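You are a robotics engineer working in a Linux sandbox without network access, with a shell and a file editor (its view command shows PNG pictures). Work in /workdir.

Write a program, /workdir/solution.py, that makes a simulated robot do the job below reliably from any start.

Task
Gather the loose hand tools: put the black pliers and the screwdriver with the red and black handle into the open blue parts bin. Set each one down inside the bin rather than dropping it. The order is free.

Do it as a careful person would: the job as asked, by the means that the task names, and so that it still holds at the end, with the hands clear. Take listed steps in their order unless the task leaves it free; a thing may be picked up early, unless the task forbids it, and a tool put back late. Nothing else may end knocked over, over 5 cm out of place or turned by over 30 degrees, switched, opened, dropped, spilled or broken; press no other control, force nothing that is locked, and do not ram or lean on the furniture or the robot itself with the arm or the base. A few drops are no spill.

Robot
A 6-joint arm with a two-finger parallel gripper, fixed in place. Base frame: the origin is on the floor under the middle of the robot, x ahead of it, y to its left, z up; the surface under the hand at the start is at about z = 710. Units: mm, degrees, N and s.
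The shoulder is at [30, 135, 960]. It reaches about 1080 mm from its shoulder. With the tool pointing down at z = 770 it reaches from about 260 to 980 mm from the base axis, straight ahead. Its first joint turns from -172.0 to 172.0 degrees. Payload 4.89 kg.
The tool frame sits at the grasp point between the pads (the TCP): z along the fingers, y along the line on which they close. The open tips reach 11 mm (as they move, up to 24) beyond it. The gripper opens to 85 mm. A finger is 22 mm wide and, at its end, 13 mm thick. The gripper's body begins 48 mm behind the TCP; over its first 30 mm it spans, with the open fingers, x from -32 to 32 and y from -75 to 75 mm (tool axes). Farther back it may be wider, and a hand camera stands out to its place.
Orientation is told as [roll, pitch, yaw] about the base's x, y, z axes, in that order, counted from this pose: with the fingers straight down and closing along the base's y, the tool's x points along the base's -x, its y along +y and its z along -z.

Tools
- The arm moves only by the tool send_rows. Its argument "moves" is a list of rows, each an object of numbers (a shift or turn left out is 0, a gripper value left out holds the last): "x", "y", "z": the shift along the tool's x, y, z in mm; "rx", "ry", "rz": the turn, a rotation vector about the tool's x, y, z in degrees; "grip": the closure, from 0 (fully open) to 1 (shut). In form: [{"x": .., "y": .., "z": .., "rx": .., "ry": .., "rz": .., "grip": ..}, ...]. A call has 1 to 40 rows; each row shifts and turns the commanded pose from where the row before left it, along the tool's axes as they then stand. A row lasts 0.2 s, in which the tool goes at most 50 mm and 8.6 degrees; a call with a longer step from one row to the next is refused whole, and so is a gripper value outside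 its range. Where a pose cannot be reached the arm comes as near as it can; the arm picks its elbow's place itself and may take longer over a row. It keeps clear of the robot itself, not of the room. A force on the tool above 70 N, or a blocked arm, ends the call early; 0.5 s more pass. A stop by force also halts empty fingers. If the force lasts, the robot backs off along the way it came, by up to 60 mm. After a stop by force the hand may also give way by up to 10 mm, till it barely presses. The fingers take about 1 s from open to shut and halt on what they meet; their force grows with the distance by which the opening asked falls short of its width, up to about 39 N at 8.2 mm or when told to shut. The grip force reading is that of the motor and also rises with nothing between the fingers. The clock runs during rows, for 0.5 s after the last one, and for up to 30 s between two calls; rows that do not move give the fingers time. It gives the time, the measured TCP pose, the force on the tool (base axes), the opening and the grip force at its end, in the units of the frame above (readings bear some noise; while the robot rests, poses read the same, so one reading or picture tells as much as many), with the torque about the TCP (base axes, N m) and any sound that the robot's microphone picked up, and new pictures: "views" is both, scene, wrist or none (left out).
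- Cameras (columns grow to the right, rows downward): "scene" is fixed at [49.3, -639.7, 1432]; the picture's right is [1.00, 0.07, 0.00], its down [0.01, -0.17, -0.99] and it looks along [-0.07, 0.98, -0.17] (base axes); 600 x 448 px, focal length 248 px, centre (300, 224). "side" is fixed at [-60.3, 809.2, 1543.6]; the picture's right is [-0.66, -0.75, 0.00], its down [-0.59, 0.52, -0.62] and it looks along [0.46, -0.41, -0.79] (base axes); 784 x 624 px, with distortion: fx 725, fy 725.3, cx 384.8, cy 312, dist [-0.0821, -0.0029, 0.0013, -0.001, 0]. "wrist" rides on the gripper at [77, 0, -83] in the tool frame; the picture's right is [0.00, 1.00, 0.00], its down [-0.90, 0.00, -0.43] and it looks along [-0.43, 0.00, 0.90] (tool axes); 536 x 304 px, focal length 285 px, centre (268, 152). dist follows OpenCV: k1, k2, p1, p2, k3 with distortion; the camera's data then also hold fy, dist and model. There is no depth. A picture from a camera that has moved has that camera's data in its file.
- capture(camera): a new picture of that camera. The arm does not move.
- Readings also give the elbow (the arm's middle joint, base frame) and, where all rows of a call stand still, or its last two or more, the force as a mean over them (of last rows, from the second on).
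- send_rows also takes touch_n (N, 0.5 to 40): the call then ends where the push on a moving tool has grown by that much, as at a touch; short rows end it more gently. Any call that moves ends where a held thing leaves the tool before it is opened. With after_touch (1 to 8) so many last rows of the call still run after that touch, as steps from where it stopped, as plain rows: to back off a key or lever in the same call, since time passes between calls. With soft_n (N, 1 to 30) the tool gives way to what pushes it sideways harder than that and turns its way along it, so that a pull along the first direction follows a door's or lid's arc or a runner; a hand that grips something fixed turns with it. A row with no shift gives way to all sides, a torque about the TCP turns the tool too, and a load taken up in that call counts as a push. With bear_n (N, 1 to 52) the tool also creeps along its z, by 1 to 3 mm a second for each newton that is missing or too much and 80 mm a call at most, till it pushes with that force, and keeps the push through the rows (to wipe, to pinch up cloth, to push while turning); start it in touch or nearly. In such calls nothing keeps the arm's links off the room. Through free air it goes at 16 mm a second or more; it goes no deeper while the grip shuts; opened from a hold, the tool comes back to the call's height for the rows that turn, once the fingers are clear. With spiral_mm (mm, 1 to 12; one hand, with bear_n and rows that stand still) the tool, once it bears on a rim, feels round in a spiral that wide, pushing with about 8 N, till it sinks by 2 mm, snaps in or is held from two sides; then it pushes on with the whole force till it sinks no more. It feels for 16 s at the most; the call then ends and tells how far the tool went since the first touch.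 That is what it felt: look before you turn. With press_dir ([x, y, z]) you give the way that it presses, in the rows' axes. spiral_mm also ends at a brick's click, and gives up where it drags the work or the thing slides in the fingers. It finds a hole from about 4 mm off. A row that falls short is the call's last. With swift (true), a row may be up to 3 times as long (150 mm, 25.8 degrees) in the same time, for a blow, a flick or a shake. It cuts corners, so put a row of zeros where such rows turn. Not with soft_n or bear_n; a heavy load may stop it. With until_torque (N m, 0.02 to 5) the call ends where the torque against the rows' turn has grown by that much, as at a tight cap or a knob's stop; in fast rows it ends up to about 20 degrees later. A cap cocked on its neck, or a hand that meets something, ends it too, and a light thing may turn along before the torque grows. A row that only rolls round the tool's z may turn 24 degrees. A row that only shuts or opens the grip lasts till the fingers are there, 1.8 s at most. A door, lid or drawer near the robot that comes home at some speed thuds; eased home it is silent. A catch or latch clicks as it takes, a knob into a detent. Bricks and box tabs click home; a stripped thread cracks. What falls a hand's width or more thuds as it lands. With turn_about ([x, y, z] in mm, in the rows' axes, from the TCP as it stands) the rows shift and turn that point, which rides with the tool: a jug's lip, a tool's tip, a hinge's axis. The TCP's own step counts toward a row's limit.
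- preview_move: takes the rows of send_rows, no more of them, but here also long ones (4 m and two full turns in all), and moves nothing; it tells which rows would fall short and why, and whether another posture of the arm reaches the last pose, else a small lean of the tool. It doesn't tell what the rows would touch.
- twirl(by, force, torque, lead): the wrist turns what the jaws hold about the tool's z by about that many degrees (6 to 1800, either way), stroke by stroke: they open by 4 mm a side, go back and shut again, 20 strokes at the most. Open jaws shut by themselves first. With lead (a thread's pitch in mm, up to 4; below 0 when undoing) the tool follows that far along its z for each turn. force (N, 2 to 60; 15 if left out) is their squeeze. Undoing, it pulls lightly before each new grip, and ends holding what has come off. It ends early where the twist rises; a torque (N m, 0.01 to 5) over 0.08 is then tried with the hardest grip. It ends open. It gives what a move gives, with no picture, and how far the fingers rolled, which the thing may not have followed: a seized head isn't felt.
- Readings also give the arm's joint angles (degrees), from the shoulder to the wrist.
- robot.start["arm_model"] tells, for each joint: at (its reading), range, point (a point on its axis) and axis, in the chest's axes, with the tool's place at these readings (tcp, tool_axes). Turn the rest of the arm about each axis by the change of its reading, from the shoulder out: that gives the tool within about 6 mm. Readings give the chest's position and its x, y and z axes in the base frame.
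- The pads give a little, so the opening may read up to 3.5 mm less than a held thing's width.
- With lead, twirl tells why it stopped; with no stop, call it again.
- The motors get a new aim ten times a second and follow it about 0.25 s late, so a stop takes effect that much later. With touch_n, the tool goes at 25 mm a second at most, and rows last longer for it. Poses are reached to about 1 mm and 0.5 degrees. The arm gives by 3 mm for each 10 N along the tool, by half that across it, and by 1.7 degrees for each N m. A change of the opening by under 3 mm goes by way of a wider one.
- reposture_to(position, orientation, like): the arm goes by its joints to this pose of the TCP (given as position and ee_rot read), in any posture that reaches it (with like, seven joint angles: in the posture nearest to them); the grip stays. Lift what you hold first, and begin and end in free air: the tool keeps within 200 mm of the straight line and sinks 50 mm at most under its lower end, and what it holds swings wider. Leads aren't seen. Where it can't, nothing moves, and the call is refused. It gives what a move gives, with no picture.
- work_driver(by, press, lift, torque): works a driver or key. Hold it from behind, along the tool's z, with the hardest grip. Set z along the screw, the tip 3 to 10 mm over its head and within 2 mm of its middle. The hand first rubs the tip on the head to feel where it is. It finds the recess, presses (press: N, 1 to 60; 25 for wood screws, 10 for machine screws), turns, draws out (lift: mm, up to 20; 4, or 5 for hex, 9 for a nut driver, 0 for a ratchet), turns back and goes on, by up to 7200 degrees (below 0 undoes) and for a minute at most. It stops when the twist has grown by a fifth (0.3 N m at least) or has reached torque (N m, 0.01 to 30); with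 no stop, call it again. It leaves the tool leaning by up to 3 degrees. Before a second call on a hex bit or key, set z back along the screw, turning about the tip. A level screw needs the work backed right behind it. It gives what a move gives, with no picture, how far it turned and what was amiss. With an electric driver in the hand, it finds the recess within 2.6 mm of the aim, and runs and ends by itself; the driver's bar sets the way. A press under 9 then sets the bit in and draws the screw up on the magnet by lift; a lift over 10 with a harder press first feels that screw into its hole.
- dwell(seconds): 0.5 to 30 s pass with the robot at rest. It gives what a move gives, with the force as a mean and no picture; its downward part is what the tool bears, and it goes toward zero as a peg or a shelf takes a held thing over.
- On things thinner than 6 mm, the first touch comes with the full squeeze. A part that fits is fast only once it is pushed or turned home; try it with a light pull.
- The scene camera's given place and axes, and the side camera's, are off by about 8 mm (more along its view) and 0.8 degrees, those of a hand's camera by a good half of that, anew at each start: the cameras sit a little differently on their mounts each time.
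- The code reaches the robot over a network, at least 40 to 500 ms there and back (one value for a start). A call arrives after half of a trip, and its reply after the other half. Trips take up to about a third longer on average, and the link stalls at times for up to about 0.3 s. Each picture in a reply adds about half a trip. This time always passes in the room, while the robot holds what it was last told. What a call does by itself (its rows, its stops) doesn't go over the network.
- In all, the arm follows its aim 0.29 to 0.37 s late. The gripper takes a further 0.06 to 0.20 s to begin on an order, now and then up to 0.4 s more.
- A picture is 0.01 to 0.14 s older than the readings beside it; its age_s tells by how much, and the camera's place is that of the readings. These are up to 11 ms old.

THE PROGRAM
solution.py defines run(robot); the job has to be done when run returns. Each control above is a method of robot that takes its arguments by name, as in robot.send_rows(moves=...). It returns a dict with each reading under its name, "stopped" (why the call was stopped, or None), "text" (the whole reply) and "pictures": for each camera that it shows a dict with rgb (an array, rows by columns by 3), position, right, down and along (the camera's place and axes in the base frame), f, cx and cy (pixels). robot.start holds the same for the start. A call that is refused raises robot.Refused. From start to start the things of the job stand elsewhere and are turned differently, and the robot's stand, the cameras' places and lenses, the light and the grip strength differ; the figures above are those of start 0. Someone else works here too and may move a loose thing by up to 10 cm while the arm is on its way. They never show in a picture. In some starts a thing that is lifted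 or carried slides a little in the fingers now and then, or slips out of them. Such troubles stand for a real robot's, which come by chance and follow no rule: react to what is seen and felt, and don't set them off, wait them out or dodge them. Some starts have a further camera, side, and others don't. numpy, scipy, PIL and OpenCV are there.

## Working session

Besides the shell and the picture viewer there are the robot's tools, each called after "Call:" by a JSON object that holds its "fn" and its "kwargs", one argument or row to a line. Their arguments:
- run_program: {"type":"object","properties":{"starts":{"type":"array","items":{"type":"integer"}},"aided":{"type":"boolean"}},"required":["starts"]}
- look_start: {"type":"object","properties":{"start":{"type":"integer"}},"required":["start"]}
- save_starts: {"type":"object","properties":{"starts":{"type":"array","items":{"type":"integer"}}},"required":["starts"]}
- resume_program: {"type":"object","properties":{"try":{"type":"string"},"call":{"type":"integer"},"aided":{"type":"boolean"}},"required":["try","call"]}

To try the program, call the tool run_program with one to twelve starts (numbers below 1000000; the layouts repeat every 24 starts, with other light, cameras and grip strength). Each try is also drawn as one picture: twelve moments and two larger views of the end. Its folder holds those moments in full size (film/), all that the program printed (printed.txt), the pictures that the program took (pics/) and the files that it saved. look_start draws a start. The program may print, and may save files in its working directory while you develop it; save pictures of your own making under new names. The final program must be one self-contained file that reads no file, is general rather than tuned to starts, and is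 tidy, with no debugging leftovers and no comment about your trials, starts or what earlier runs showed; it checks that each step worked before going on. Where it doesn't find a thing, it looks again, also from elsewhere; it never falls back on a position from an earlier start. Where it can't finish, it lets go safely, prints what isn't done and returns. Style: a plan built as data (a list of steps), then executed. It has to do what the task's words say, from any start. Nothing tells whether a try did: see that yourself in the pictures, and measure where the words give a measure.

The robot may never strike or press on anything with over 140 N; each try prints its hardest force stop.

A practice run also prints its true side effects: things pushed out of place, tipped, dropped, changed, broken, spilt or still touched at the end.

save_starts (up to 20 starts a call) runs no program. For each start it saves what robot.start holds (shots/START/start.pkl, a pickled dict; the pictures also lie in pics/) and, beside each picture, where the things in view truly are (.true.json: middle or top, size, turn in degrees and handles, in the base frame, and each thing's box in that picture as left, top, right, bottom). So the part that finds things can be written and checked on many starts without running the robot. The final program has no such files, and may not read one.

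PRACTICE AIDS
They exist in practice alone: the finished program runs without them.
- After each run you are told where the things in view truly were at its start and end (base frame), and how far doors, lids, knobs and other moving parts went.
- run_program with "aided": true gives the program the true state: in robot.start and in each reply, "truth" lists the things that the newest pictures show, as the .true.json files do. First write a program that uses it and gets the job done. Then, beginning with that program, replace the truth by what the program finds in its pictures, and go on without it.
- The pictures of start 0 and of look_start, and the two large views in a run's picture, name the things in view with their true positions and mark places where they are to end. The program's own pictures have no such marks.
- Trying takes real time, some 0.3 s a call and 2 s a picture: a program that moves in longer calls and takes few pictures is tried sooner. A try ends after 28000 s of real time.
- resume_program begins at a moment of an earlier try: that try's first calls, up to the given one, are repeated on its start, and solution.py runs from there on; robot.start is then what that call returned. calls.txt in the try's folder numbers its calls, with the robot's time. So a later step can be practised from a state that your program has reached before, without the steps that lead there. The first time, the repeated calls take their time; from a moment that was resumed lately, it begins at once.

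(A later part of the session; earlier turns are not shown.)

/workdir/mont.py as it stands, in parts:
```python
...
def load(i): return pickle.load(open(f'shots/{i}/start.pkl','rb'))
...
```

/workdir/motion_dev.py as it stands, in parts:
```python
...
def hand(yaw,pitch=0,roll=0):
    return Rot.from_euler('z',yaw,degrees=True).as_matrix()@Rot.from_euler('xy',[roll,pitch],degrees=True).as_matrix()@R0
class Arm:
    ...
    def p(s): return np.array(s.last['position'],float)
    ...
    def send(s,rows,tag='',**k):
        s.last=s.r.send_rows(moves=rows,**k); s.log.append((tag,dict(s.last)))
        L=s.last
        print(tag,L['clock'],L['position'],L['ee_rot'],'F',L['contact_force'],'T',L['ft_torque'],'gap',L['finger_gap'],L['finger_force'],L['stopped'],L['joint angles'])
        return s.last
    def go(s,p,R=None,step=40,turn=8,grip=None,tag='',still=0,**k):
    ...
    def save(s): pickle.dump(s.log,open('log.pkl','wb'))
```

View /workdir/v/m.png

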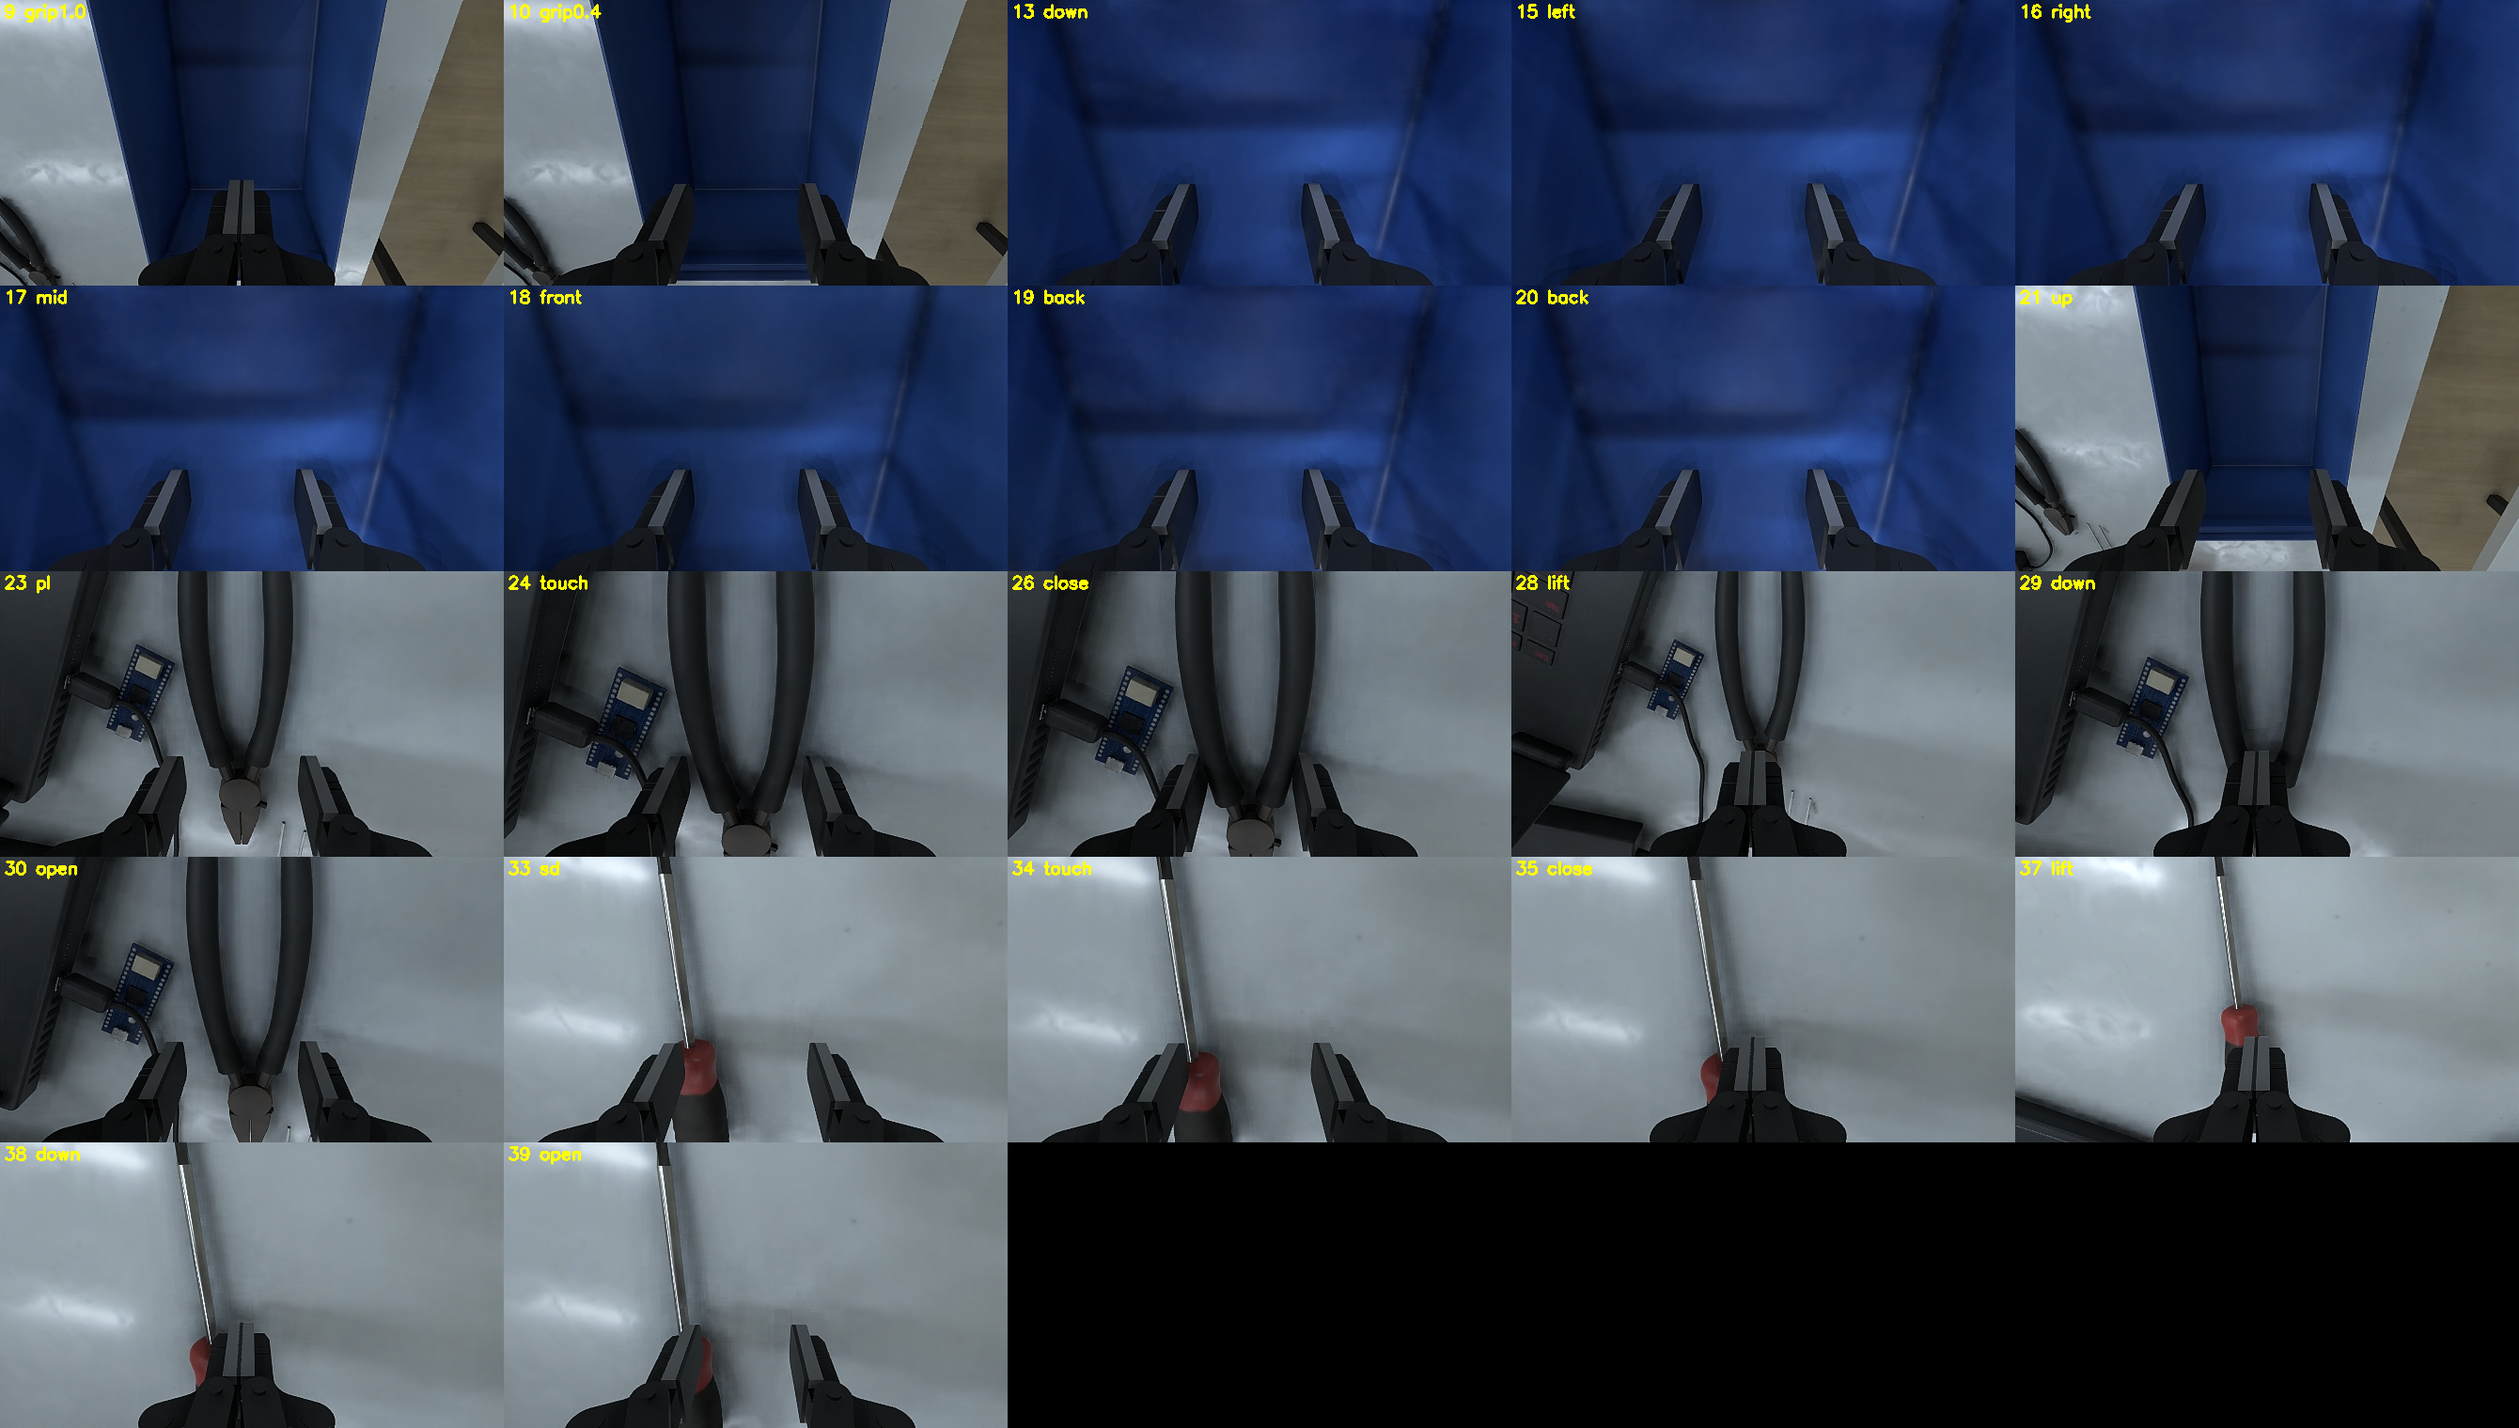

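View /workdir/v/m2.png

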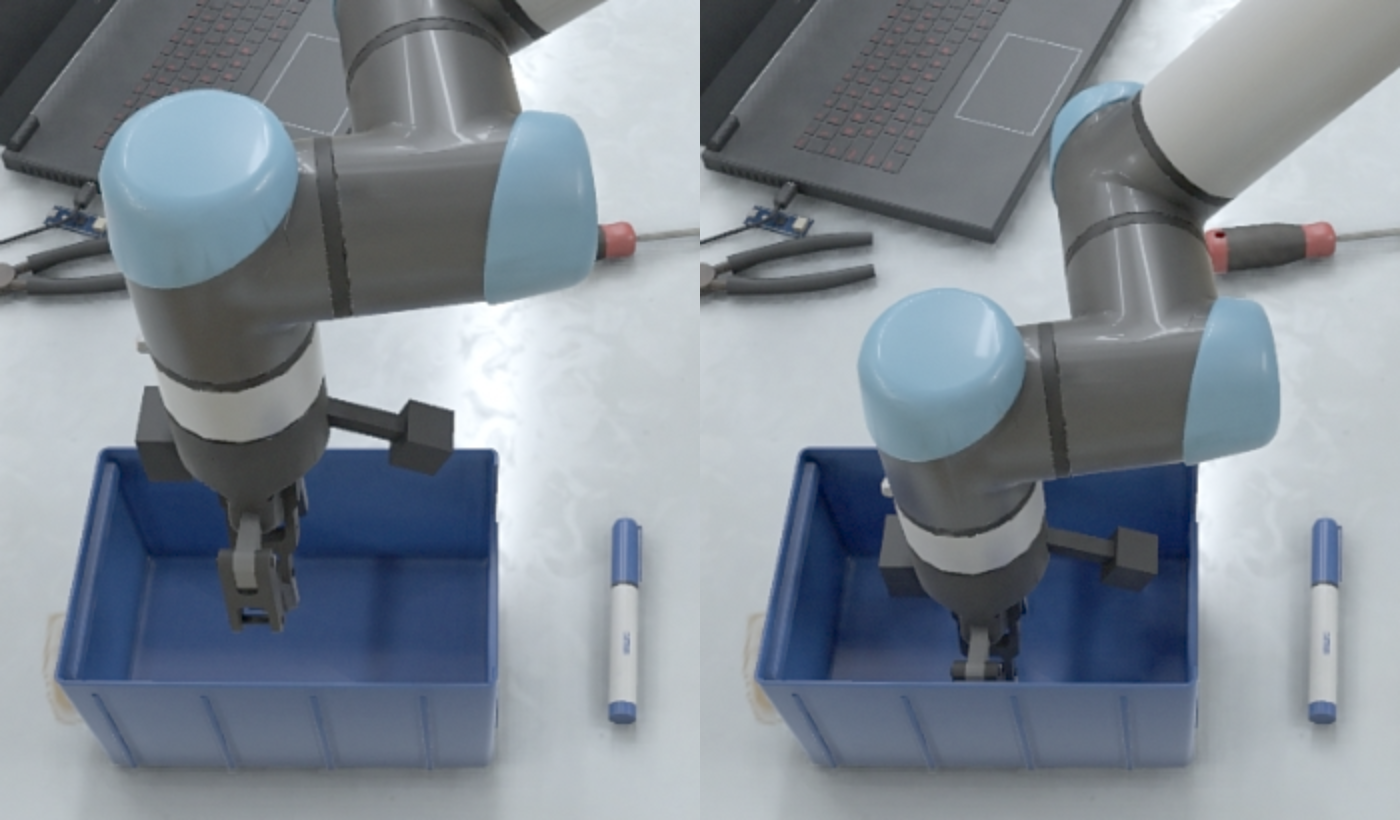

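```bash
cd /workdir; python3 - <<'E'
import pickle,cv2,numpy as np
L=pickle.load(open('runs/004_start0/log.pkl','rb'))
for k,(t,r) in enumerate(L):
    s=[ (x['centre'],x['yaw'],x['tilt']) for x in r.get('truth',[]) if x['name']=='cross screwdriver']
    print(k,t,r.get('clock'),s)
print(L[28][1]['text']); print(L[24][1]['text'])
E
cat motion_dev.py > solution.py; cat >> solution.py <<'E'
def run(robot):
    a=Arm(robot)
    def tr(n):
        for t in a.last.get('truth',[]):
            if t['name']==n: print('    ',n,t.get('centre',t.get('top')),t.get('yaw'),t.get('tilt'),t.get('now'))
    def get(n): return [t for t in a.last['truth'] if t['name']==n][0]
    d=lambda y:np.array([math.cos(math.radians(y)),math.sin(math.radians(y)),0])
    Z=lambda z:np.array([0,0,z])
    flat=lambda p:np.array([p[0],p[1],0.])
    b=get('parts bin'); bc=flat(b.get('centre',b.get('top'))); by=b['yaw']-90
    t=get('black pliers')
    a.go([*a.p[:2],1000],tag='up')
    for u,up in ((10,4),(10,2),(45,2)):
        y=t['yaw']+180
        g=flat(t['centre'])+u*d(y)-6.3*d(y+90); R=hand(y)
        a.go(g+Z(860),R,tag='pl',grip=.36 if u<30 else .55)
        a.go(g+Z(760),R,tag='pl',still=2,views='wrist')
        t=get('black pliers');y=t['yaw']+180
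        g=flat(t['centre'])+u*d(y)-6.3*d(y+90); R=hand(y)
        a.go(g+Z(755),R,tag='pl',still=1)
        a.go(g+Z(720),R,tag='touch',step=4,touch_n=3)
        a.go(a.p+Z(up),R,tag='back',still=3)
        a.send([{'grip':1.0}],'close',views='wrist')
        for k in range(3):
            a.go(a.p+Z(8),R,tag='lift',step=4,still=1,views='wrist'); tr('black pliers')
        a.last=robot.dwell(seconds=4); print(a.last['mean force'],a.last['ft_torque'],a.last['finger_gap'])
        a.go(a.p+Z(40),R,tag='lift',step=15,still=3,views='wrist'); tr('black pliers')
        if a.last['finger_gap']>5:
            a.go(a.p-Z(80),R,tag='down',step=4,touch_n=3,views='wrist'); tr('black pliers')
        a.send([{'grip':.36}],'open',views='wrist'); tr('black pliers')
        t=get('black pliers')
        a.go(a.p+Z(100),R,tag='up')
    y=(by+180-60+90)%180-90+60
    R=hand(y)
    a.go([*a.p[:2],900],tag='up',grip=.4)
    a.go(bc+Z(900),R,tag='over',views='wrist'); b=get('parts bin'); bc=flat(b.get('centre',b.get('top')))
    a.go(bc+Z(860),R,tag='over')
    a.go(bc+Z(742),R,tag='down',step=5,touch_n=3,views='wrist'); tr('parts bin')
    a.go(bc+Z(742)+10*d(y+90),R,tag='left',step=2,still=3,views='wrist'); tr('parts bin')
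    a.go(bc+Z(742)-10*d(y+90),R,tag='right',step=2,still=3,views='wrist'); tr('parts bin')
    b=get('parts bin'); c=flat(b.get('centre',b.get('top')))
    a.go(c+Z(742),R,tag='mid',step=2,still=3,views='wrist'); tr('parts bin')
    a.go(c+Z(742)-40*d(y),R,tag='camside',step=5,still=3,views='wrist'); tr('parts bin')
    a.go(c+Z(742)+70*d(y),R,tag='other',step=5,still=3,views='wrist'); tr('parts bin')
    a.go(c+Z(742)+40*d(y),R,tag='other',step=5,still=3,views='wrist'); tr('parts bin')
    a.go(a.p+Z(200),R,tag='up',views='wrist');tr('parts bin')
    print(y,by)
    a.save()
E
```

```text
0 start 0.0 [([419.0, 257.0, 725.0], -120.0, 0)]
1 up 1.0 [([419.0, 257.0, 725.0], -120.0, 0)]
2 over 4.3 [([419.0, 257.0, 725.0], -120.0, 0)]
3 grip0.2 5.7 [([419.0, 257.0, 725.0], -120.0, 0)]
4 grip0.3 7.2 [([419.0, 257.0, 725.0], -120.0, 0)]
5 grip0.4 8.5 [([419.0, 257.0, 725.0], -120.0, 0)]
6 grip0.5 9.8 [([419.0, 257.0, 725.0], -120.0, 0)]
7 grip0.6 11.1 [([419.0, 257.0, 725.0], -120.0, 0)]
8 grip0.8 12.6 [([419.0, 257.0, 725.0], -120.0, 0)]
9 grip1.0 14.1 [([419.0, 257.0, 725.0], -120.0, 0)]
10 grip0.4 16.0 [([419.0, 257.0, 725.0], -120.0, 0)]
11 over 17.3 [([419.0, 257.0, 725.0], -120.0, 0)]
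12 side None [([419.0, 257.0, 725.0], -120.0, 0)]
13 down 23.6 [([419.0, 257.0, 725.0], -120.0, 0)]
14 side None [([419.0, 257.0, 725.0], -120.0, 0)]
15 left 26.5 [([419.0, 257.0, 725.0], -120.0, 0)]
16 right 30.0 [([419.0, 257.0, 725.0], -120.0, 0)]
17 mid 32.1 [([419.0, 257.0, 725.0], -120.0, 0)]
18 front 36.0 [([419.0, 257.0, 725.0], -120.0, 0)]
19 back 43.1 [([419.0, 257.0, 725.0], -120.0, 0)]
20 back 45.4 [([419.0, 257.0, 725.0], -120.0, 0)]
21 up 47.3 [([419.0, 257.0, 725.0], -120.0, 0)]
22 pl 50.3 [([419.0, 257.0, 725.0], -120.0, 0)]
23 pl 52.3 [([419.0, 257.0, 725.0], -120.0, 0)]
24 touch 55.1 [([419.0, 257.0, 725.0], -120.0, 0)]
25 back 56.8 [([419.0, 257.0, 725.0], -120.0, 0)]
26 close 59.0 [([419.0, 257.0, 725.0], -120.0, 0)]
27 rest 60.7 [([419.0, 257.0, 725.0], -120.0, 0)]
28 lift 62.8 [([419.0, 257.0, 725.0], -120.0, 0)]
29 down 69.1 [([419.0, 257.0, 725.0], -120.0, 0)]
30 open 71.0 [([419.0, 257.0, 725.0], -120.0, 0)]
31 up 72.7 [([419.0, 257.0, 725.0], -120.0, 0)]
32 sd 75.6 [([419.0, 257.0, 725.0], -120.0, 0)]
33 sd 77.4 [([476.0, 294.0, 725.0], -118.0, 0)]
34 touch 79.2 [([476.0, 294.0, 725.0], -118.0, 0)]
35 close 81.3 [([460.0, 302.0, 725.0], -118.0, 65)]
36 rest 83.0 [([460.0, 302.0, 725.0], -118.0, 65)]
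37 lift 85.6 [([460.0, 302.0, 725.0], -118.0, 65)]
38 down 92.4 [([461.0, 302.0, 725.0], -118.0, 64)]
39 open 94.1 [([480.0, 292.0, 726.0], -118.0, 12)]
40 up 95.8 [([477.0, 294.0, 725.0], -118.0, 0)]
clock: 62.8
position: [687.7, 610.0, 794.6]
ee_rot: [0.3, -0.1, 59.9]
contact_force: [0.1, 0.3, -0.5]
mean force: [0.12, 0.14, 0.58]
ft_torque: [-0.01, -0.02, 0.01]
finger_gap: 0.4
finger_force: 31.2
joint angles: [35.3, 65.3, 0.0, 39.7, 105.0, 89.7, -24.7]
elbow: [368.1, 226.2, 1138.1]
joints allow a turn about the tool's z of: [200.0, -150.0]
chest position: [0.0, 0.0, 960.1]
chest axes: [[1.0, 0.0, 0.0], [0.0, 1.0, 0.0], [0.0, 0.0, 1.0]]
stopped in row 7: the held thing left the tool; the commanded pose is now the measured one
clock: 55.1
position: [688.1, 610.6, 729.9]
ee_rot: [0.1, -0.2, 60.0]
contact_force: [-0.4, -0.1, 0.7]
ft_torque: [-0.02, 0.01, 0.03]
finger_gap: 54.8
finger_force: 0.1
joint angles: [35.4, 69.4, 0.0, 41.1, 110.7, 89.9, -24.6]
elbow: [381.6, 237.0, 1107.3]
joints allow a turn about the tool's z of: [200.0, -150.0]
chest position: [0.0, 0.0, 960.1]
chest axes: [[1.0, 0.0, 0.0], [0.0, 1.0, 0.0], [0.0, 0.0, 1.0]]
stopped in row 10: the force on the tool changed by as much as was asked; the commanded pose now lies on the row's line, as far along as the tool got
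```

Call:
{"fn": "run_program", "kwargs": {
  "starts": [0,3],
  "aided": true
}}

```text
start 0: the program ran to its end; ended at 119 s after 53 calls; force stops 0; side effects: none; picture: runs/005_start0/film.png
truly, at the start (base frame, mm): black pliers middle [677.0, 605.0, 717.0], turned -120.0 degrees; parts bin top [311.0, 645.0, 714.0], turned -41.0 degrees; cross screwdriver middle [419.0, 257.0, 725.0], turned -120.0 degrees; space bar middle [749.0, 376.0, 731.0], slid to -0.0 (shut 0.0, open 2.0); black laptop middle [789.0, 360.0, 720.0], turned -60.0 degrees
truly, at the end (base frame, mm): black pliers middle [681.0, 601.0, 717.0], turned -127.0 degrees; parts bin top [319.0, 649.0, 714.0], turned -41.0 degrees; cross screwdriver middle [419.0, 257.0, 725.0], turned -120.0 degrees; parts bin middle [319.0, 649.0, 772.0], turned -41.0 degrees; marker pen middle [198.0, 481.0, 719.0], turned -45.0 degrees; pliers handle middle [691.0, 584.0, 717.0], turned to -0.0 degrees (shut 0.0, open 30.0)
truly, parts that move: space bar slides from 0 (shut) to 2 (open) mm: -0 at the start, -0 to -0 on the way, -0 at the end; pliers handle turns from 0 (shut) to 30 (open) degrees: -0 at the start, -0 to -0 on the way, -0 at the end; orange box lid turns from 0 (shut) to 120 (open) degrees: 2 at the start, 2 to 2 on the way, 2 at the end; black laptop lid turns from 0 (shut) to 105 (open) degrees: 107 at the start, 107 to 107.1 on the way, 107.1 at the end
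4.6, 629.4, 899.1] [0.0, -0.3, 53.2] F [-0.4, 0.0, -0.3] T [0.02, 0.0, 0.01] gap 51.1 0.1 None [35.4, 76.7, 0.0, 1.1, 78.2, 89.9, -17.8]
over 90.5 [308.9, 650.0, 900.2] [0.1, 0.2, 49.1] F [-1.1, -0.7, -0.6] T [0.01, -0.02, 0.03] gap 51.1 0.0 None [57.9, 33.1, 0.0, 83.1, 116.0, 89.9, 8.8]
over 91.8 [311.8, 644.2, 861.6] [-0.2, 0.0, 49.1] F [-0.8, -0.4, -1.1] T [-0.03, -0.03, 0.02] gap 51.1 0.1 None [57.5, 35.1, 0.0, 86.3, 121.4, 90.2, 8.5]
down 97.4 [311.1, 645.3, 740.7] [-0.2, 0.1, 49.1] F [-0.2, -0.6, 0.3] T [0.0, 0.02, -0.02] gap 51.1 0.0 None [57.6, 45.2, 0.0, 89.6, 134.7, 90.2, 8.6]
     parts bin [311.0, 645.0, 714.0] -41.0 None None
     parts bin [311.0, 645.0, 772.0] -41.0 0 None
left 99.9 [304.1, 650.8, 742.5] [0.2, 0.4, 48.5] F [0.6, -0.2, -0.4] T [0.01, 0.03, -0.04] gap 51.1 0.0 None [58.2, 45.4, 0.0, 88.9, 133.9, 89.7, 9.7]
     parts bin [309.0, 647.0, 714.0] -41.0 None None
     parts bin [309.0, 647.0, 772.0] -41.0 0 None
right 103.4 [317.1, 639.2, 742.6] [0.2, -0.3, 49.1] F [-0.3, 0.0, 0.3] T [-0.01, -0.04, 0.0] gap 51.1 0.1 None [56.8, 44.6, 0.0, 90.7, 135.6, 89.9, 7.8]
     parts bin [313.0, 643.0, 714.0] -41.0 None None
     parts bin [313.0, 643.0, 772.0] -41.0 0 None
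mid 105.5 [313.8, 643.1, 742.6] [-0.2, 0.1, 49.1] F [0.2, 0.3, -0.3] T [0.01, 0.04, -0.01] gap 51.1 0.1 None [57.3, 45.0, 0.0, 89.8, 134.7, 90.1, 8.3]
     parts bin [313.0, 643.0, 714.0] -41.0 None None
     parts bin [313.0, 643.0, 772.0] -41.0 0 None
camside 108.8 [287.1, 613.4, 741.4] [-0.2, 0.1, 49.1] F [-0.6, -0.2, 0.4] T [-0.01, 0.01, 0.03] gap 51.1 0.1 None [57.9, 41.6, 0.0, 97.1, 138.6, 90.1, 8.9]
     parts bin [313.0, 643.0, 714.0] -41.0 None None
     parts bin [313.0, 643.0, 772.0] -41.0 0 None
other 114.7 [358.7, 695.7, 741.1] [0.2, -0.4, 49.1] F [0.0, -0.8, 1.2] T [0.02, -0.06, -0.02] gap 51.1 0.0 None [56.5, 51.8, 0.0, 76.1, 128.3, 89.9, 7.5]
     parts bin [319.0, 649.0, 714.0] -41.0 None None
     parts bin [319.0, 649.0, 772.0] -41.0 0 None
other 117.4 [338.6, 674.3, 743.2] [0.2, 0.4, 49.1] F [-0.2, -0.3, 0.6] T [0.0, -0.02, 0.0] gap 51.1 0.1 None [56.9, 48.8, 0.0, 81.6, 130.0, 89.7, 7.8]
     parts bin [319.0, 649.0, 714.0] -41.0 None None
     parts bin [319.0, 649.0, 772.0] -41.0 0 None
up 119.3 [338.5, 674.0, 942.4] [-0.1, -0.3, 49.1] F [-0.4, -0.3, -0.4] T [0.01, -0.01, -0.02] gap 51.1 0.1 None [57.0, 35.0, 0.0, 73.4, 108.7, 90.1, 8.0]
     parts bin [319.0, 649.0, 714.0] -41.0 None None
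     parts bin [319.0, 649.0, 772.0] -41.0 0 None
49.0 -131.0

start 3: the program ran to its end; ended at 121 s after 54 calls; force stops 0; side effects: none; picture: runs/005_start3/film.png
truly, at the start (base frame, mm): black pliers middle [571.0, 641.0, 717.0], turned -120.0 degrees; parts bin top [296.0, 805.0, 714.0], turned 42.0 degrees; cross screwdriver middle [334.0, 330.0, 725.0], turned 101.0 degrees; space bar middle [643.0, 411.0, 731.0], slid to -0.0 (shut 0.0, open 2.0); black laptop middle [682.0, 396.0, 720.0], turned -60.0 degrees; laptop power button middle [828.0, 318.0, 731.0], slid to -0.0 (shut 0.0, open 2.0); black laptop lid middle [818.0, 474.0, 858.0], turned to 107.0 degrees (shut 0.0, open 105.0); laptop charging plug middle [628.0, 581.0, 722.0], turned 117.0 degrees
truly, at the end (base frame, mm): black pliers middle [542.0, 604.0, 717.0], turned -120.0 degrees; parts bin top [294.0, 815.0, 714.0], turned 42.0 degrees; cross screwdriver middle [334.0, 330.0, 725.0], turned 101.0 degrees; parts bin middle [294.0, 815.0, 772.0], turned 42.0 degrees; orange box lid middle [624.0, 916.0, 766.0], turned to 2.0 degrees (shut 0.0, open 120.0); cut cable tie middle [613.0, 786.0, 711.0]; orange box middle [629.0, 919.0, 736.0], turned -59.0 degrees; marker pen middle [92.0, 516.0, 719.0], turned -45.0 degrees; cut cable tie middle [629.0, 782.0, 711.0]; pliers handle middle [555.0, 588.0, 717.0], turned to -0.0 degrees (shut 0.0, open 30.0)
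truly, parts that move: space bar slides from 0 (shut) to 2 (open) mm: -0 at the start, -0 to -0 on the way, -0 at the end; laptop power button slides from 0 (shut) to 2 (open) mm: -0 at the start, -0 to -0 on the way, -0 at the end; black laptop lid turns from 0 (shut) to 105 (open) degrees: 107 at the start, 107 to 107 on the way, 107 at the end; pliers handle turns from 0 (shut) to 30 (open) degrees: -0 at the start, -0 to -0 on the way, -0 at the end; orange box lid turns from 0 (shut) to 120 (open) degrees: 2 at the start, 2 to 2 on the way, 2 at the end
 640.5, 898.9] [-0.1, 0.1, 59.9] F [-0.4, 0.1, 0.3] T [0.0, 0.03, -0.03] gap 51.3 0.1 None [41.9, 50.6, 0.0, 52.5, 103.0, 90.1, -18.0]
over 91.9 [292.7, 806.3, 898.8] [0.0, 0.3, 132.1] F [-0.1, -0.7, -0.4] T [0.02, 0.05, 0.01] gap 51.3 0.0 None [64.8, 53.9, 0.0, 46.3, 100.1, 90.2, -67.3]
over 93.7 [296.7, 804.0, 861.4] [0.2, -0.2, 132.1] F [-1.4, -0.7, 0.1] T [0.0, 0.03, -0.01] gap 51.3 0.2 None [64.3, 55.1, 0.0, 49.7, 104.7, 89.7, -67.7]
down 99.3 [297.5, 803.0, 739.4] [-0.1, 0.2, 132.1] F [-0.4, 0.3, 0.2] T [0.01, 0.04, 0.0] gap 51.3 0.1 None [64.4, 62.3, 0.0, 54.3, 116.6, 90.2, -67.7]
     parts bin [296.0, 805.0, 714.0] 42.0 None None
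     parts bin [296.0, 805.0, 772.0] 42.0 0 None
left 101.9 [288.0, 799.4, 741.7] [0.0, 0.2, 132.0] F [0.6, -0.2, 0.0] T [0.03, -0.01, 0.01] gap 51.3 0.2 None [64.9, 61.3, 0.0, 56.1, 117.3, 90.2, -67.2]
     parts bin [293.0, 803.0, 714.0] 41.0 None None
     parts bin [293.0, 803.0, 772.0] 41.0 0 None
right 105.2 [303.8, 812.1, 742.1] [0.1, -0.2, 132.0] F [-0.9, 0.1, 0.2] T [0.03, -0.04, -0.02] gap 51.3 0.0 None [64.1, 63.7, 0.0, 51.0, 114.7, 89.7, -67.9]
     parts bin [299.0, 808.0, 714.0] 42.0 None None
     parts bin [299.0, 808.0, 772.0] 42.0 0 None
mid 107.5 [299.3, 808.3, 741.8] [0.1, -0.2, 132.0] F [0.6, 1.2, -0.3] T [0.01, 0.0, 0.02] gap 51.3 0.0 None [64.3, 63.0, 0.0, 52.5, 115.5, 89.7, -67.8]
     parts bin [299.0, 808.0, 714.0] 42.0 None None
     parts bin [299.0, 808.0, 772.0] 42.0 0 None
camside 110.6 [326.1, 778.7, 742.7] [-0.1, 0.2, 132.0] F [-0.4, 0.1, 0.0] T [-0.03, 0.01, -0.01] gap 51.3 0.1 None [61.9, 60.0, 0.0, 58.6, 118.6, 90.2, -70.2]
     parts bin [299.0, 808.0, 714.0] 42.0 None None
     parts bin [299.0, 808.0, 772.0] 42.0 0 None
other 116.5 [252.7, 860.2, 742.6] [-0.1, 0.2, 132.1] F [0.0, -0.5, -1.0] T [0.01, 0.04, 0.01] gap 51.3 0.0 None [68.7, 69.8, 0.0, 38.5, 108.3, 90.2, -63.4]
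     parts bin [294.0, 815.0, 714.0] 42.0 None None
     parts bin [294.0, 815.0, 772.0] 42.0 0 None
other 119.0 [271.0, 837.0, 741.9] [0.1, -0.2, 132.0] F [0.1, -0.5, 1.4] T [0.01, 0.0, -0.03] gap 51.3 0.1 None [66.8, 66.3, 0.0, 45.7, 112.0, 89.7, -65.2]
     parts bin [294.0, 815.0, 714.0] 42.0 None None
     parts bin [294.0, 815.0, 772.0] 42.0 0 None
up 120.9 [269.9, 837.3, 941.8] [-0.4, 0.1, 132.0] F [-0.2, -0.5, 0.5] T [-0.01, 0.03, 0.0] gap 51.3 0.0 None [67.1, 57.7, 0.0, 32.9, 90.9, 90.2, -64.9]
     parts bin [294.0, 815.0, 714.0] 42.0 None None
     parts bin [294.0, 815.0, 772.0] 42.0 0 None
132.0 -48.0
```

```bash
cd /workdir; for s in 0 3; do grep -v "^ *parts bin" runs/005_start$s/printed.txt | head -58 | sed 's/stopped in row \([0-9]*\): \(.\{14\}\).*/STOP \1 \2/; s/None \[.*//' | awk '/^ /{printf " ||%s",$0;next}{printf "\n%s",$0}' | sed 's/black pliers//; s/  */ /g' | cut -c1-200; done
```

```text
up 1.0 [508.2, 236.5, 999.6] [0.0, 0.0, 0.0] F [0.6, -0.2, -0.2] T [0.0, 0.0, -0.03] gap 85.3 0.1 
pl 3.9 [685.6, 612.6, 859.2] [-0.1, 0.1, 59.9] F [0.2, -0.3, -0.1] T [0.01, 0.03, 0.0] gap 54.2 0.2 
pl 5.7 [690.6, 609.5, 761.9] [-0.1, -0.1, 59.8] F [0.5, -0.2, -0.7] T [-0.01, 0.0, -0.01] gap 54.2 0.0 
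pl 7.0 [687.1, 610.1, 754.8] [0.4, 0.2, 60.3] F [-0.9, 0.0, -0.2] T [0.0, 0.0, 0.01] gap 54.2 0.1 
touch 9.4 [687.0, 610.4, 730.3] [0.0, -0.1, 60.4] F [0.2, -0.2, 1.4] T [-0.01, 0.01, -0.01] gap 54.2 0.3 STOP 8 the force on t
back 11.0 [687.1, 610.5, 733.6] [0.0, -0.1, 59.9] F [0.6, 0.1, -0.2] T [0.02, 0.01, 0.02] gap 54.2 0.0 
close 13.2 [687.1, 610.3, 733.7] [0.0, -0.1, 59.8] F [-0.2, -0.3, 0.2] T [0.02, -0.03, -0.03] gap 43.8 38.5 
lift 14.7 [686.8, 610.3, 741.4] [0.0, -0.1, 59.8] F [0.6, -0.1, -0.9] T [0.02, 0.0, 0.0] gap 43.8 38.0 || [676.0, 605.0, 725.0] -120.0 0 None
lift 16.2 [687.0, 610.3, 749.7] [0.0, -0.2, 59.8] F [0.0, -0.6, -2.0] T [0.0, -0.03, 0.05] gap 43.8 37.9 || [676.0, 605.0, 733.0] -120.0 0 None
lift 17.7 [686.8, 610.0, 757.9] [-0.3, 0.2, 60.3] F [-0.6, 0.5, -1.3] T [0.01, 0.01, 0.01] gap 43.8 37.6 || [676.0, 605.0, 742.0] -119.0 0 None
[-0.06, 0.01, -2.01] [-0.01, -0.05, 0.04] 43.8
lift 24.8 [685.8, 610.6, 798.1] [0.1, 0.2, 59.8] F [0.1, 0.5, 0.1] T [0.03, 0.01, 0.02] gap 0.2 31.3 STOP 6 the held thing || [682.0, 601.0, 717.0] -127.0 0 None
open 26.7 [685.8, 610.6, 798.1] [0.1, 0.2, 59.8] F [-0.2, 0.8, 0.1] T [-0.03, 0.02, 0.01] gap 53.9 0.0 || [682.0, 601.0, 717.0] -127.0 0 None
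up 28.2 [684.1, 610.7, 898.0] [0.1, 0.2, 59.8] F [-0.9, -0.9, -0.8] T [-0.02, 0.02, 0.02] gap 53.9 0.1 
pl 29.2 [693.4, 607.2, 860.4] [-0.3, -0.2, 53.2] F [0.5, 0.1, 1.2] T [0.01, 0.01, -0.01] gap 53.9 0.1 
pl 31.0 [694.6, 603.2, 760.1] [0.0, 0.1, 53.3] F [0.7, -0.5, 0.3] T [-0.05, 0.0, 0.01] gap 53.9 0.1 
pl 32.3 [693.4, 605.1, 755.1] [0.0, 0.1, 52.8] F [-0.1, -1.2, 0.1] T [-0.01, 0.01, -0.01] gap 53.9 0.1 
touch 34.7 [693.2, 605.5, 730.8] [0.3, -0.3, 52.8] F [-0.5, 0.3, -0.1] T [-0.03, -0.02, 0.01] gap 53.9 0.0 STOP 8 the force on t
back 36.3 [692.2, 605.1, 732.0] [0.0, 0.1, 52.8] F [0.2, -0.8, 0.1] T [-0.02, -0.03, -0.03] gap 53.9 0.0 
close 38.3 [692.2, 605.0, 732.3] [-0.1, 0.1, 53.2] F [-0.1, 0.3, 0.3] T [-0.02, -0.03, -0.03] gap 44.1 38.3 
lift 39.9 [692.9, 605.5, 740.4] [0.0, 0.0, 52.7] F [-0.2, 0.3, -1.9] T [0.0, -0.01, -0.01] gap 43.5 38.1 || [682.0, 602.0, 725.0] -127.0 0 None
lift 41.4 [693.1, 606.3, 748.8] [0.0, 0.0, 53.2] F [0.0, 0.8, -1.9] T [0.02, -0.04, 0.0] gap 43.5 38.6 || [682.0, 603.0, 733.0] -127.0 0 None
lift 42.9 [692.9, 606.5, 756.4] [0.0, 0.0, 53.2] F [-1.3, 0.4, -2.5] T [0.02, -0.06, -0.02] gap 43.5 38.4 || [682.0, 603.0, 741.0] -127.0 0 None
[0.01, 0.06, -2.04] [0.01, -0.03, 0.0] 43.5
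lift 49.7 [692.3, 605.4, 797.0] [0.0, -0.1, 52.7] F [-0.1, 0.5, -2.4] T [0.01, 0.0, 0.02] gap 43.5 38.6 || [681.0, 602.0, 781.0] -127.0 0 None
down 54.2 [692.8, 605.6, 732.8] [0.0, -0.1, 52.7] F [-0.2, -0.5, -1.7] T [0.02, 0.0, 0.01] gap 43.5 38.0 STOP 18 the force on t || [682.0, 602.0, 717.0] -127.0 0 None
open 55.7 [693.0, 605.8, 732.7] [0.0, -0.1, 52.7] F [0.1, 0.2, -0.6] T [-0.03, -0.01, 0.01] gap 54.3 0.1 || [682.0, 602.0, 717.0] -127.0 0 None
up 57.2 [691.6, 605.8, 833.2] [0.0, 0.0, 53.2] F [-0.1, -0.5, 0.0] T [-0.02, -0.02, 0.02] gap 54.3 0.0 
pl 58.4 [713.3, 635.2, 859.1] [-0.1, 0.0, 53.2] F [-0.9, -0.8, -0.5] T [-0.01, -0.03, -0.03] gap 38.6 0.1 
pl 60.2 [716.2, 634.9, 758.5] [0.1, 0.3, 52.7] F [-0.5, -0.4, 0.1] T [0.02, -0.04, 0.01] gap 38.6 0.1 
pl 61.5 [714.0, 633.5, 755.6] [0.0, -0.5, 53.2] F [-0.7, 0.4, -0.1] T [0.01, -0.02, 0.03] gap 38.6 0.1 
touch 63.7 [715.4, 633.0, 735.6] [0.0, 0.3, 53.2] F [-1.7, 0.0, 1.4] T [-0.02, -0.04, 0.01] gap 38.6 0.1 STOP 7 the force on t
back 65.2 [714.9, 632.7, 737.1] [0.0, -0.3, 52.8] F [-0.3, -0.8, 0.3] T [-0.03, 0.01, 0.02] gap 38.6 0.1 
close 66.8 [714.9, 632.8, 737.2] [0.1, -0.3, 52.8] F [-0.6, -0.7, 0.7] T [0.03, -0.01, 0.0] gap 24.9 38.7 
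lift 68.3 [714.8, 633.3, 744.6] [-0.3, -0.1, 52.8] F [-1.0, -0.3, -2.7] T [0.06, -0.07, -0.01] gap 24.9 39.2 || [682.0, 602.0, 724.0] -128.0 0 None
lift 69.8 [714.5, 632.5, 753.1] [0.1, 0.1, 53.3] F [0.4, -0.3, -2.0] T [0.08, -0.05, 0.01] gap 24.9 38.9 || [682.0, 601.0, 733.0] -127.0 0 None
lift 71.3 [714.4, 632.4, 760.9] [0.1, 0.1, 53.3] F [-0.4, 0.3, -2.0] T [0.09, -0.04, 0.06] gap 24.9 38.9 || [682.0, 601.0, 740.0] -127.0 0 None
[-0.04, 0.01, -1.89] [0.11, -0.09, 0.0] 24.9
lift 78.2 [714.5, 632.0, 801.0] [0.1, -0.1, 52.8] F [-0.8, -0.1, -2.3] T [0.08, -0.07, -0.03] gap 24.9 38.9 || [683.0, 602.0, 770.0] -127.0 12 None
down 82.6 [713.7, 632.3, 737.6] [0.1, 0.2, 52.7] F [-0.7, 0.0, 0.0] T [0.03, -0.01, 0.0] gap 24.9 38.9 STOP 18 the force on t || [681.0, 601.0, 717.0] -127.0 0 None
open 84.1 [713.7, 632.3, 737.6] [0.1, 0.2, 52.7] F [0.7, 0.1, 0.9] T [0.0, 0.02, 0.01] gap 54.8 0.1 || [681.0, 601.0, 717.0] -127.0 0 None

up 1.7 [512.8, 224.6, 1000.7] [0.0, 0.0, 0.0] F [-0.8, -0.1, -0.1] T [0.01, 0.0, 0.04] gap 85.4 0.1 
pl 5.7 [583.5, 646.4, 860.6] [0.1, -0.1, 60.0] F [-0.4, 0.3, -1.1] T [-0.02, 0.0, -0.01] gap 54.3 0.1 
pl 8.3 [581.4, 646.9, 760.2] [0.0, -0.1, 60.0] F [-0.5, 0.2, 0.6] T [0.01, 0.01, -0.03] gap 54.3 0.1 
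pl 9.5 [581.3, 645.8, 754.9] [-0.1, 0.4, 60.0] F [-0.1, 1.3, -0.2] T [0.0, 0.01, 0.01] gap 54.3 0.0 
touch 11.8 [580.5, 645.9, 730.3] [0.0, 0.0, 59.9] F [-1.0, -0.3, -0.4] T [0.01, 0.0, 0.02] gap 54.3 0.0 STOP 8 the force on t
back 13.3 [580.6, 645.8, 733.0] [0.1, -0.1, 60.0] F [-0.3, 0.0, 0.4] T [-0.03, -0.03, 0.02] gap 54.3 0.0 
close 15.2 [580.7, 645.7, 734.5] [0.1, 0.0, 60.0] F [0.8, -0.6, 2.5] T [0.03, 0.02, -0.06] gap 43.9 23.9 
lift 16.6 [580.2, 645.5, 741.5] [0.1, -0.1, 60.0] F [-0.5, -0.2, -1.5] T [0.01, -0.03, -0.04] gap 43.9 23.2 || [569.0, 640.0, 725.0] -120.0 5 None
lift 18.0 [580.4, 645.9, 750.0] [0.1, -0.1, 59.9] F [-0.3, 0.0, -2.3] T [0.01, 0.0, 0.0] gap 42.9 22.7 || [569.0, 640.0, 733.0] -120.0 11 None
lift 19.4 [580.3, 645.9, 758.3] [-0.5, 0.2, 60.0] F [1.2, 1.3, -1.4] T [0.0, -0.01, 0.01] gap 42.9 21.6 || [569.0, 639.0, 741.0] -120.0 16 None
[-0.15, 0.04, -1.66] [0.03, 0.0, 0.0] 42.9
lift 26.1 [581.2, 645.5, 796.2] [0.0, -0.2, 60.5] F [1.3, 0.7, -1.0] T [-0.02, -0.03, 0.06] gap 24.5 24.1 || [559.0, 620.0, 769.0] -120.0 38 None
down 30.4 [580.2, 647.0, 734.0] [0.0, -0.1, 60.0] F [0.2, -0.2, 0.2] T [-0.07, 0.02, -0.01] gap 24.5 23.7 STOP 18 the force on t || [554.0, 615.0, 728.0] -120.0 8 None
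open 31.8 [580.2, 647.0, 734.0] [0.0, -0.1, 60.0] F [0.5, -0.2, 0.1] T [0.0, 0.04, 0.0] gap 54.7 0.1 || [553.0, 616.0, 717.0] -119.0 0 None
up 33.2 [580.5, 644.8, 833.2] [0.3, 0.1, 60.0] F [0.6, 0.5, 0.1] T [0.03, -0.01, 0.02] gap 54.7 0.0 
pl 34.1 [565.5, 621.6, 861.3] [-0.1, 0.1, 61.0] F [0.1, 0.0, -0.4] T [0.02, -0.02, 0.03] gap 54.7 0.1 
pl 35.9 [561.3, 623.1, 758.5] [0.1, 0.0, 61.0] F [0.1, 0.4, 0.4] T [-0.02, -0.02, -0.01] gap 54.7 0.0 
pl 37.0 [563.7, 621.1, 755.5] [0.1, 0.0, 61.0] F [-0.2, 0.4, -0.6] T [0.0, 0.02, -0.01] gap 54.7 0.0 
touch 39.3 [563.3, 622.4, 732.4] [0.0, 0.0, 61.0] F [0.9, 0.0, 1.5] T [-0.04, -0.03, 0.01] gap 54.7 0.1 STOP 8 the force on t
back 40.8 [563.3, 622.6, 734.6] [0.1, 0.0, 61.0] F [-0.4, -0.3, 0.7] T [0.0, 0.01, -0.03] gap 54.7 0.0 
close 43.2 [563.5, 622.3, 734.7] [-0.1, 0.0, 61.0] F [0.2, 0.2, 0.4] T [0.01, 0.03, 0.01] gap 43.6 23.2 
lift 44.5 [563.4, 622.2, 742.1] [-0.1, -0.1, 61.0] F [-0.1, 0.0, -2.3] T [0.03, 0.01, -0.01] gap 43.2 23.6 || [552.0, 616.0, 724.0] -119.0 5 None
lift 45.9 [562.4, 622.8, 750.8] [0.0, -0.1, 61.0] F [-0.2, 0.3, -0.6] T [0.02, 0.01, 0.02] gap 43.2 22.6 || [551.0, 616.0, 733.0] -119.0 11 None
lift 47.3 [563.4, 622.4, 758.5] [0.0, 0.0, 61.0] F [0.1, -0.5, -1.7] T [0.04, 0.0, -0.02] gap 42.9 21.3 || [552.0, 615.0, 740.0] -119.0 16 None
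[-0.17, 0.16, -1.9] [0.03, 0.0, 0.01] 42.9
lift 54.0 [562.9, 622.1, 799.1] [-0.1, -0.2, 61.0] F [-0.3, 0.5, -2.0] T [0.07, -0.04, -0.01] gap 24.9 23.4 || [540.0, 597.0, 773.0] -120.0 42 None
down 56.1 [563.7, 622.7, 777.1] [-0.2, 0.2, 60.9] F [-0.9, -0.3, -2.1] T [0.08, -0.03, -0.04] gap 24.9 24.3 STOP 7 the force on t || [539.0, 593.0, 759.0] -120.0 30 None
open 57.7 [563.2, 621.7, 778.0] [-0.2, 0.2, 60.9] F [0.5, 0.4, -0.4] T [0.0, -0.02, -0.02] gap 54.3 0.1 || [543.0, 604.0, 717.0] -120.0 0 None
up 59.1 [563.8, 622.9, 877.9] [0.2, 0.1, 60.9] F [-0.3, 0.6, -0.4] T [-0.02, 0.0, -0.01] gap 54.3 0.1 
pl 60.6 [570.7, 639.7, 860.9] [0.2, 0.1, 60.4] F [0.7, -0.9, -0.2] T [0.01, 0.04, 0.01] gap 38.4 0.1 
pl 62.4 [570.3, 638.3, 757.6] [-0.3, 0.0, 59.9] F [0.8, 0.1, -0.4] T [-0.03, 0.02, 0.02] gap 38.4 0.1 
pl 63.6 [571.3, 640.6, 755.8] [0.2, 0.1, 59.9] F [-0.1, 0.4, 0.5] T [-0.01, -0.02, 0.02] gap 38.4 0.1 
touch 65.8 [572.0, 640.6, 732.8] [0.0, -0.1, 59.9] F [0.4, 0.3, 1.1] T [-0.02, -0.02, 0.0] gap 38.4 0.1 STOP 8 the force on t
back 67.4 [571.7, 640.3, 734.6] [0.1, -0.1, 59.9] F [0.3, 0.7, 0.8] T [-0.02, 0.05, -0.01] gap 38.4 0.0 
close 68.9 [571.7, 640.3, 734.7] [0.1, -0.1, 59.9] F [0.4, 0.4, 0.6] T [-0.02, -0.02, -0.02] gap 24.5 23.7 
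lift 70.3 [571.3, 640.4, 743.3] [0.1, -0.1, 59.9] F [0.0, -0.8, -1.7] T [0.04, -0.01, 0.0] gap 24.5 23.8 || [543.0, 604.0, 722.0] -120.0 4 None
lift 71.8 [571.5, 640.4, 751.0] [0.0, 0.2, 60.4] F [0.6, -0.8, -1.1] T [0.04, 0.01, -0.03] gap 24.5 23.9 || [543.0, 604.0, 727.0] -120.0 7 None
lift 73.3 [572.6, 640.0, 759.1] [0.0, 0.2, 59.9] F [-0.9, -0.2, -1.4] T [0.03, -0.04, 0.02] gap 24.5 23.4 || [544.0, 604.0, 733.0] -120.0 11 None
[0.0, 0.13, -1.27] [-0.01, 0.03, 0.0] 24.5
lift 79.9 [571.4, 640.4, 799.5] [0.0, -0.3, 59.9] F [0.3, -0.2, -1.7] T [-0.02, -0.02, 0.01] gap 24.5 23.5 || [545.0, 608.0, 759.0] -120.0 30 None
down 84.2 [571.4, 640.5, 735.4] [0.0, -0.4, 59.9] F [0.2, -0.2, 0.3] T [0.06, -0.04, -0.01] gap 24.5 23.7 STOP 18 the force on t || [542.0, 604.0, 717.0] -120.0 0 None
```

```bash
cd /workdir; sed -i "s/^        print(tag,L/        print(file=open('trace.txt','a'),*(tag,L/; s/L\['joint angles'\])$/L['joint angles']))/" motion_dev.py; grep -n "print" motion_dev.py | cut -c1-80; cat motion_dev.py > solution.py; cat >> solution.py <<'E'
def run(robot):
    a=Arm(robot)
    def get(n): return [t for t in a.last['truth'] if t['name']==n][0]
    d=lambda y:np.array([math.cos(math.radians(y)),math.sin(math.radians(y)),0])
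    Z=lambda z:np.array([0,0,z])
    flat=lambda p:np.array([p[0],p[1],0.])
    t=get('black pliers')
    a.go([*a.p[:2],1000],tag='up')
    first=True
    for u,v,gap in ((2,0,55),(2,0,55),(8,0,55),(-4,0,57),(-10,0,58),(-18,0,60),(-8,17,21),(-18,18.5,21)):
        def aim():
            y=t['yaw']+180
            return flat(t['centre'])+u*d(y)+(v-6.3)*d(y+90),hand(y+(-9 if v and u>-10 else -5 if v else 0)),y
        g,R,y=aim()
        a.go(g+Z(800),R,tag='pl',grip=1-gap/85,views='wrist')
        t=get('black pliers');g,R,y=aim()
        a.go(g+Z(752),R,tag='pl',still=1,views='wrist')
        t=get('black pliers');g,R,y=aim()
        a.go(g+Z(750),R,tag='pl',still=1)
        a.go(g+Z(720),R,tag='touch',step=4,touch_n=3);zt=a.p[2]
        a.go(a.p+Z(3),R,tag='back',still=1)
        a.send([{'grip':1.0}],'close');f=a.last['finger_force'];g0=a.last['finger_gap']
        out=[]
        def rec():
            t=get('black pliers');out.append((t['tilt'],round(float((np.array(t['centre'])-a.p)@d(y))),round(t['centre'][2]-a.p[2]),a.last['finger_gap']))
        a.go(a.p+Z(70),R,tag='lift',step=12,still=1,views='wrist');rec()
        p=a.p
        if a.last['finger_gap']>5:
            a.go(p-100*d(20),R,step=30);a.go(p-100*d(20)*first,R,step=30,still=3,views='wrist');rec();first=False
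            T=np.mean([robot.dwell(seconds=.5)['ft_torque'] for _ in range(8)],0)
            out.append(round(float(T@d(y+90))*1000))
        if a.last['finger_gap']>5:
            a.go(a.p-Z(85),R,tag='down',step=4,touch_n=4)
        print(u,v,zt,f,g0,out)
        a.send([{'grip':1-gap/85}],'open')
        a.go(a.p+Z(60),R,tag='up',views='wrist');t=get('black pliers')
    a.save()
E
```

```text
17:        print(file=open('trace.txt','a'),*(tag,L['clock'],L['position'],L['ee
```

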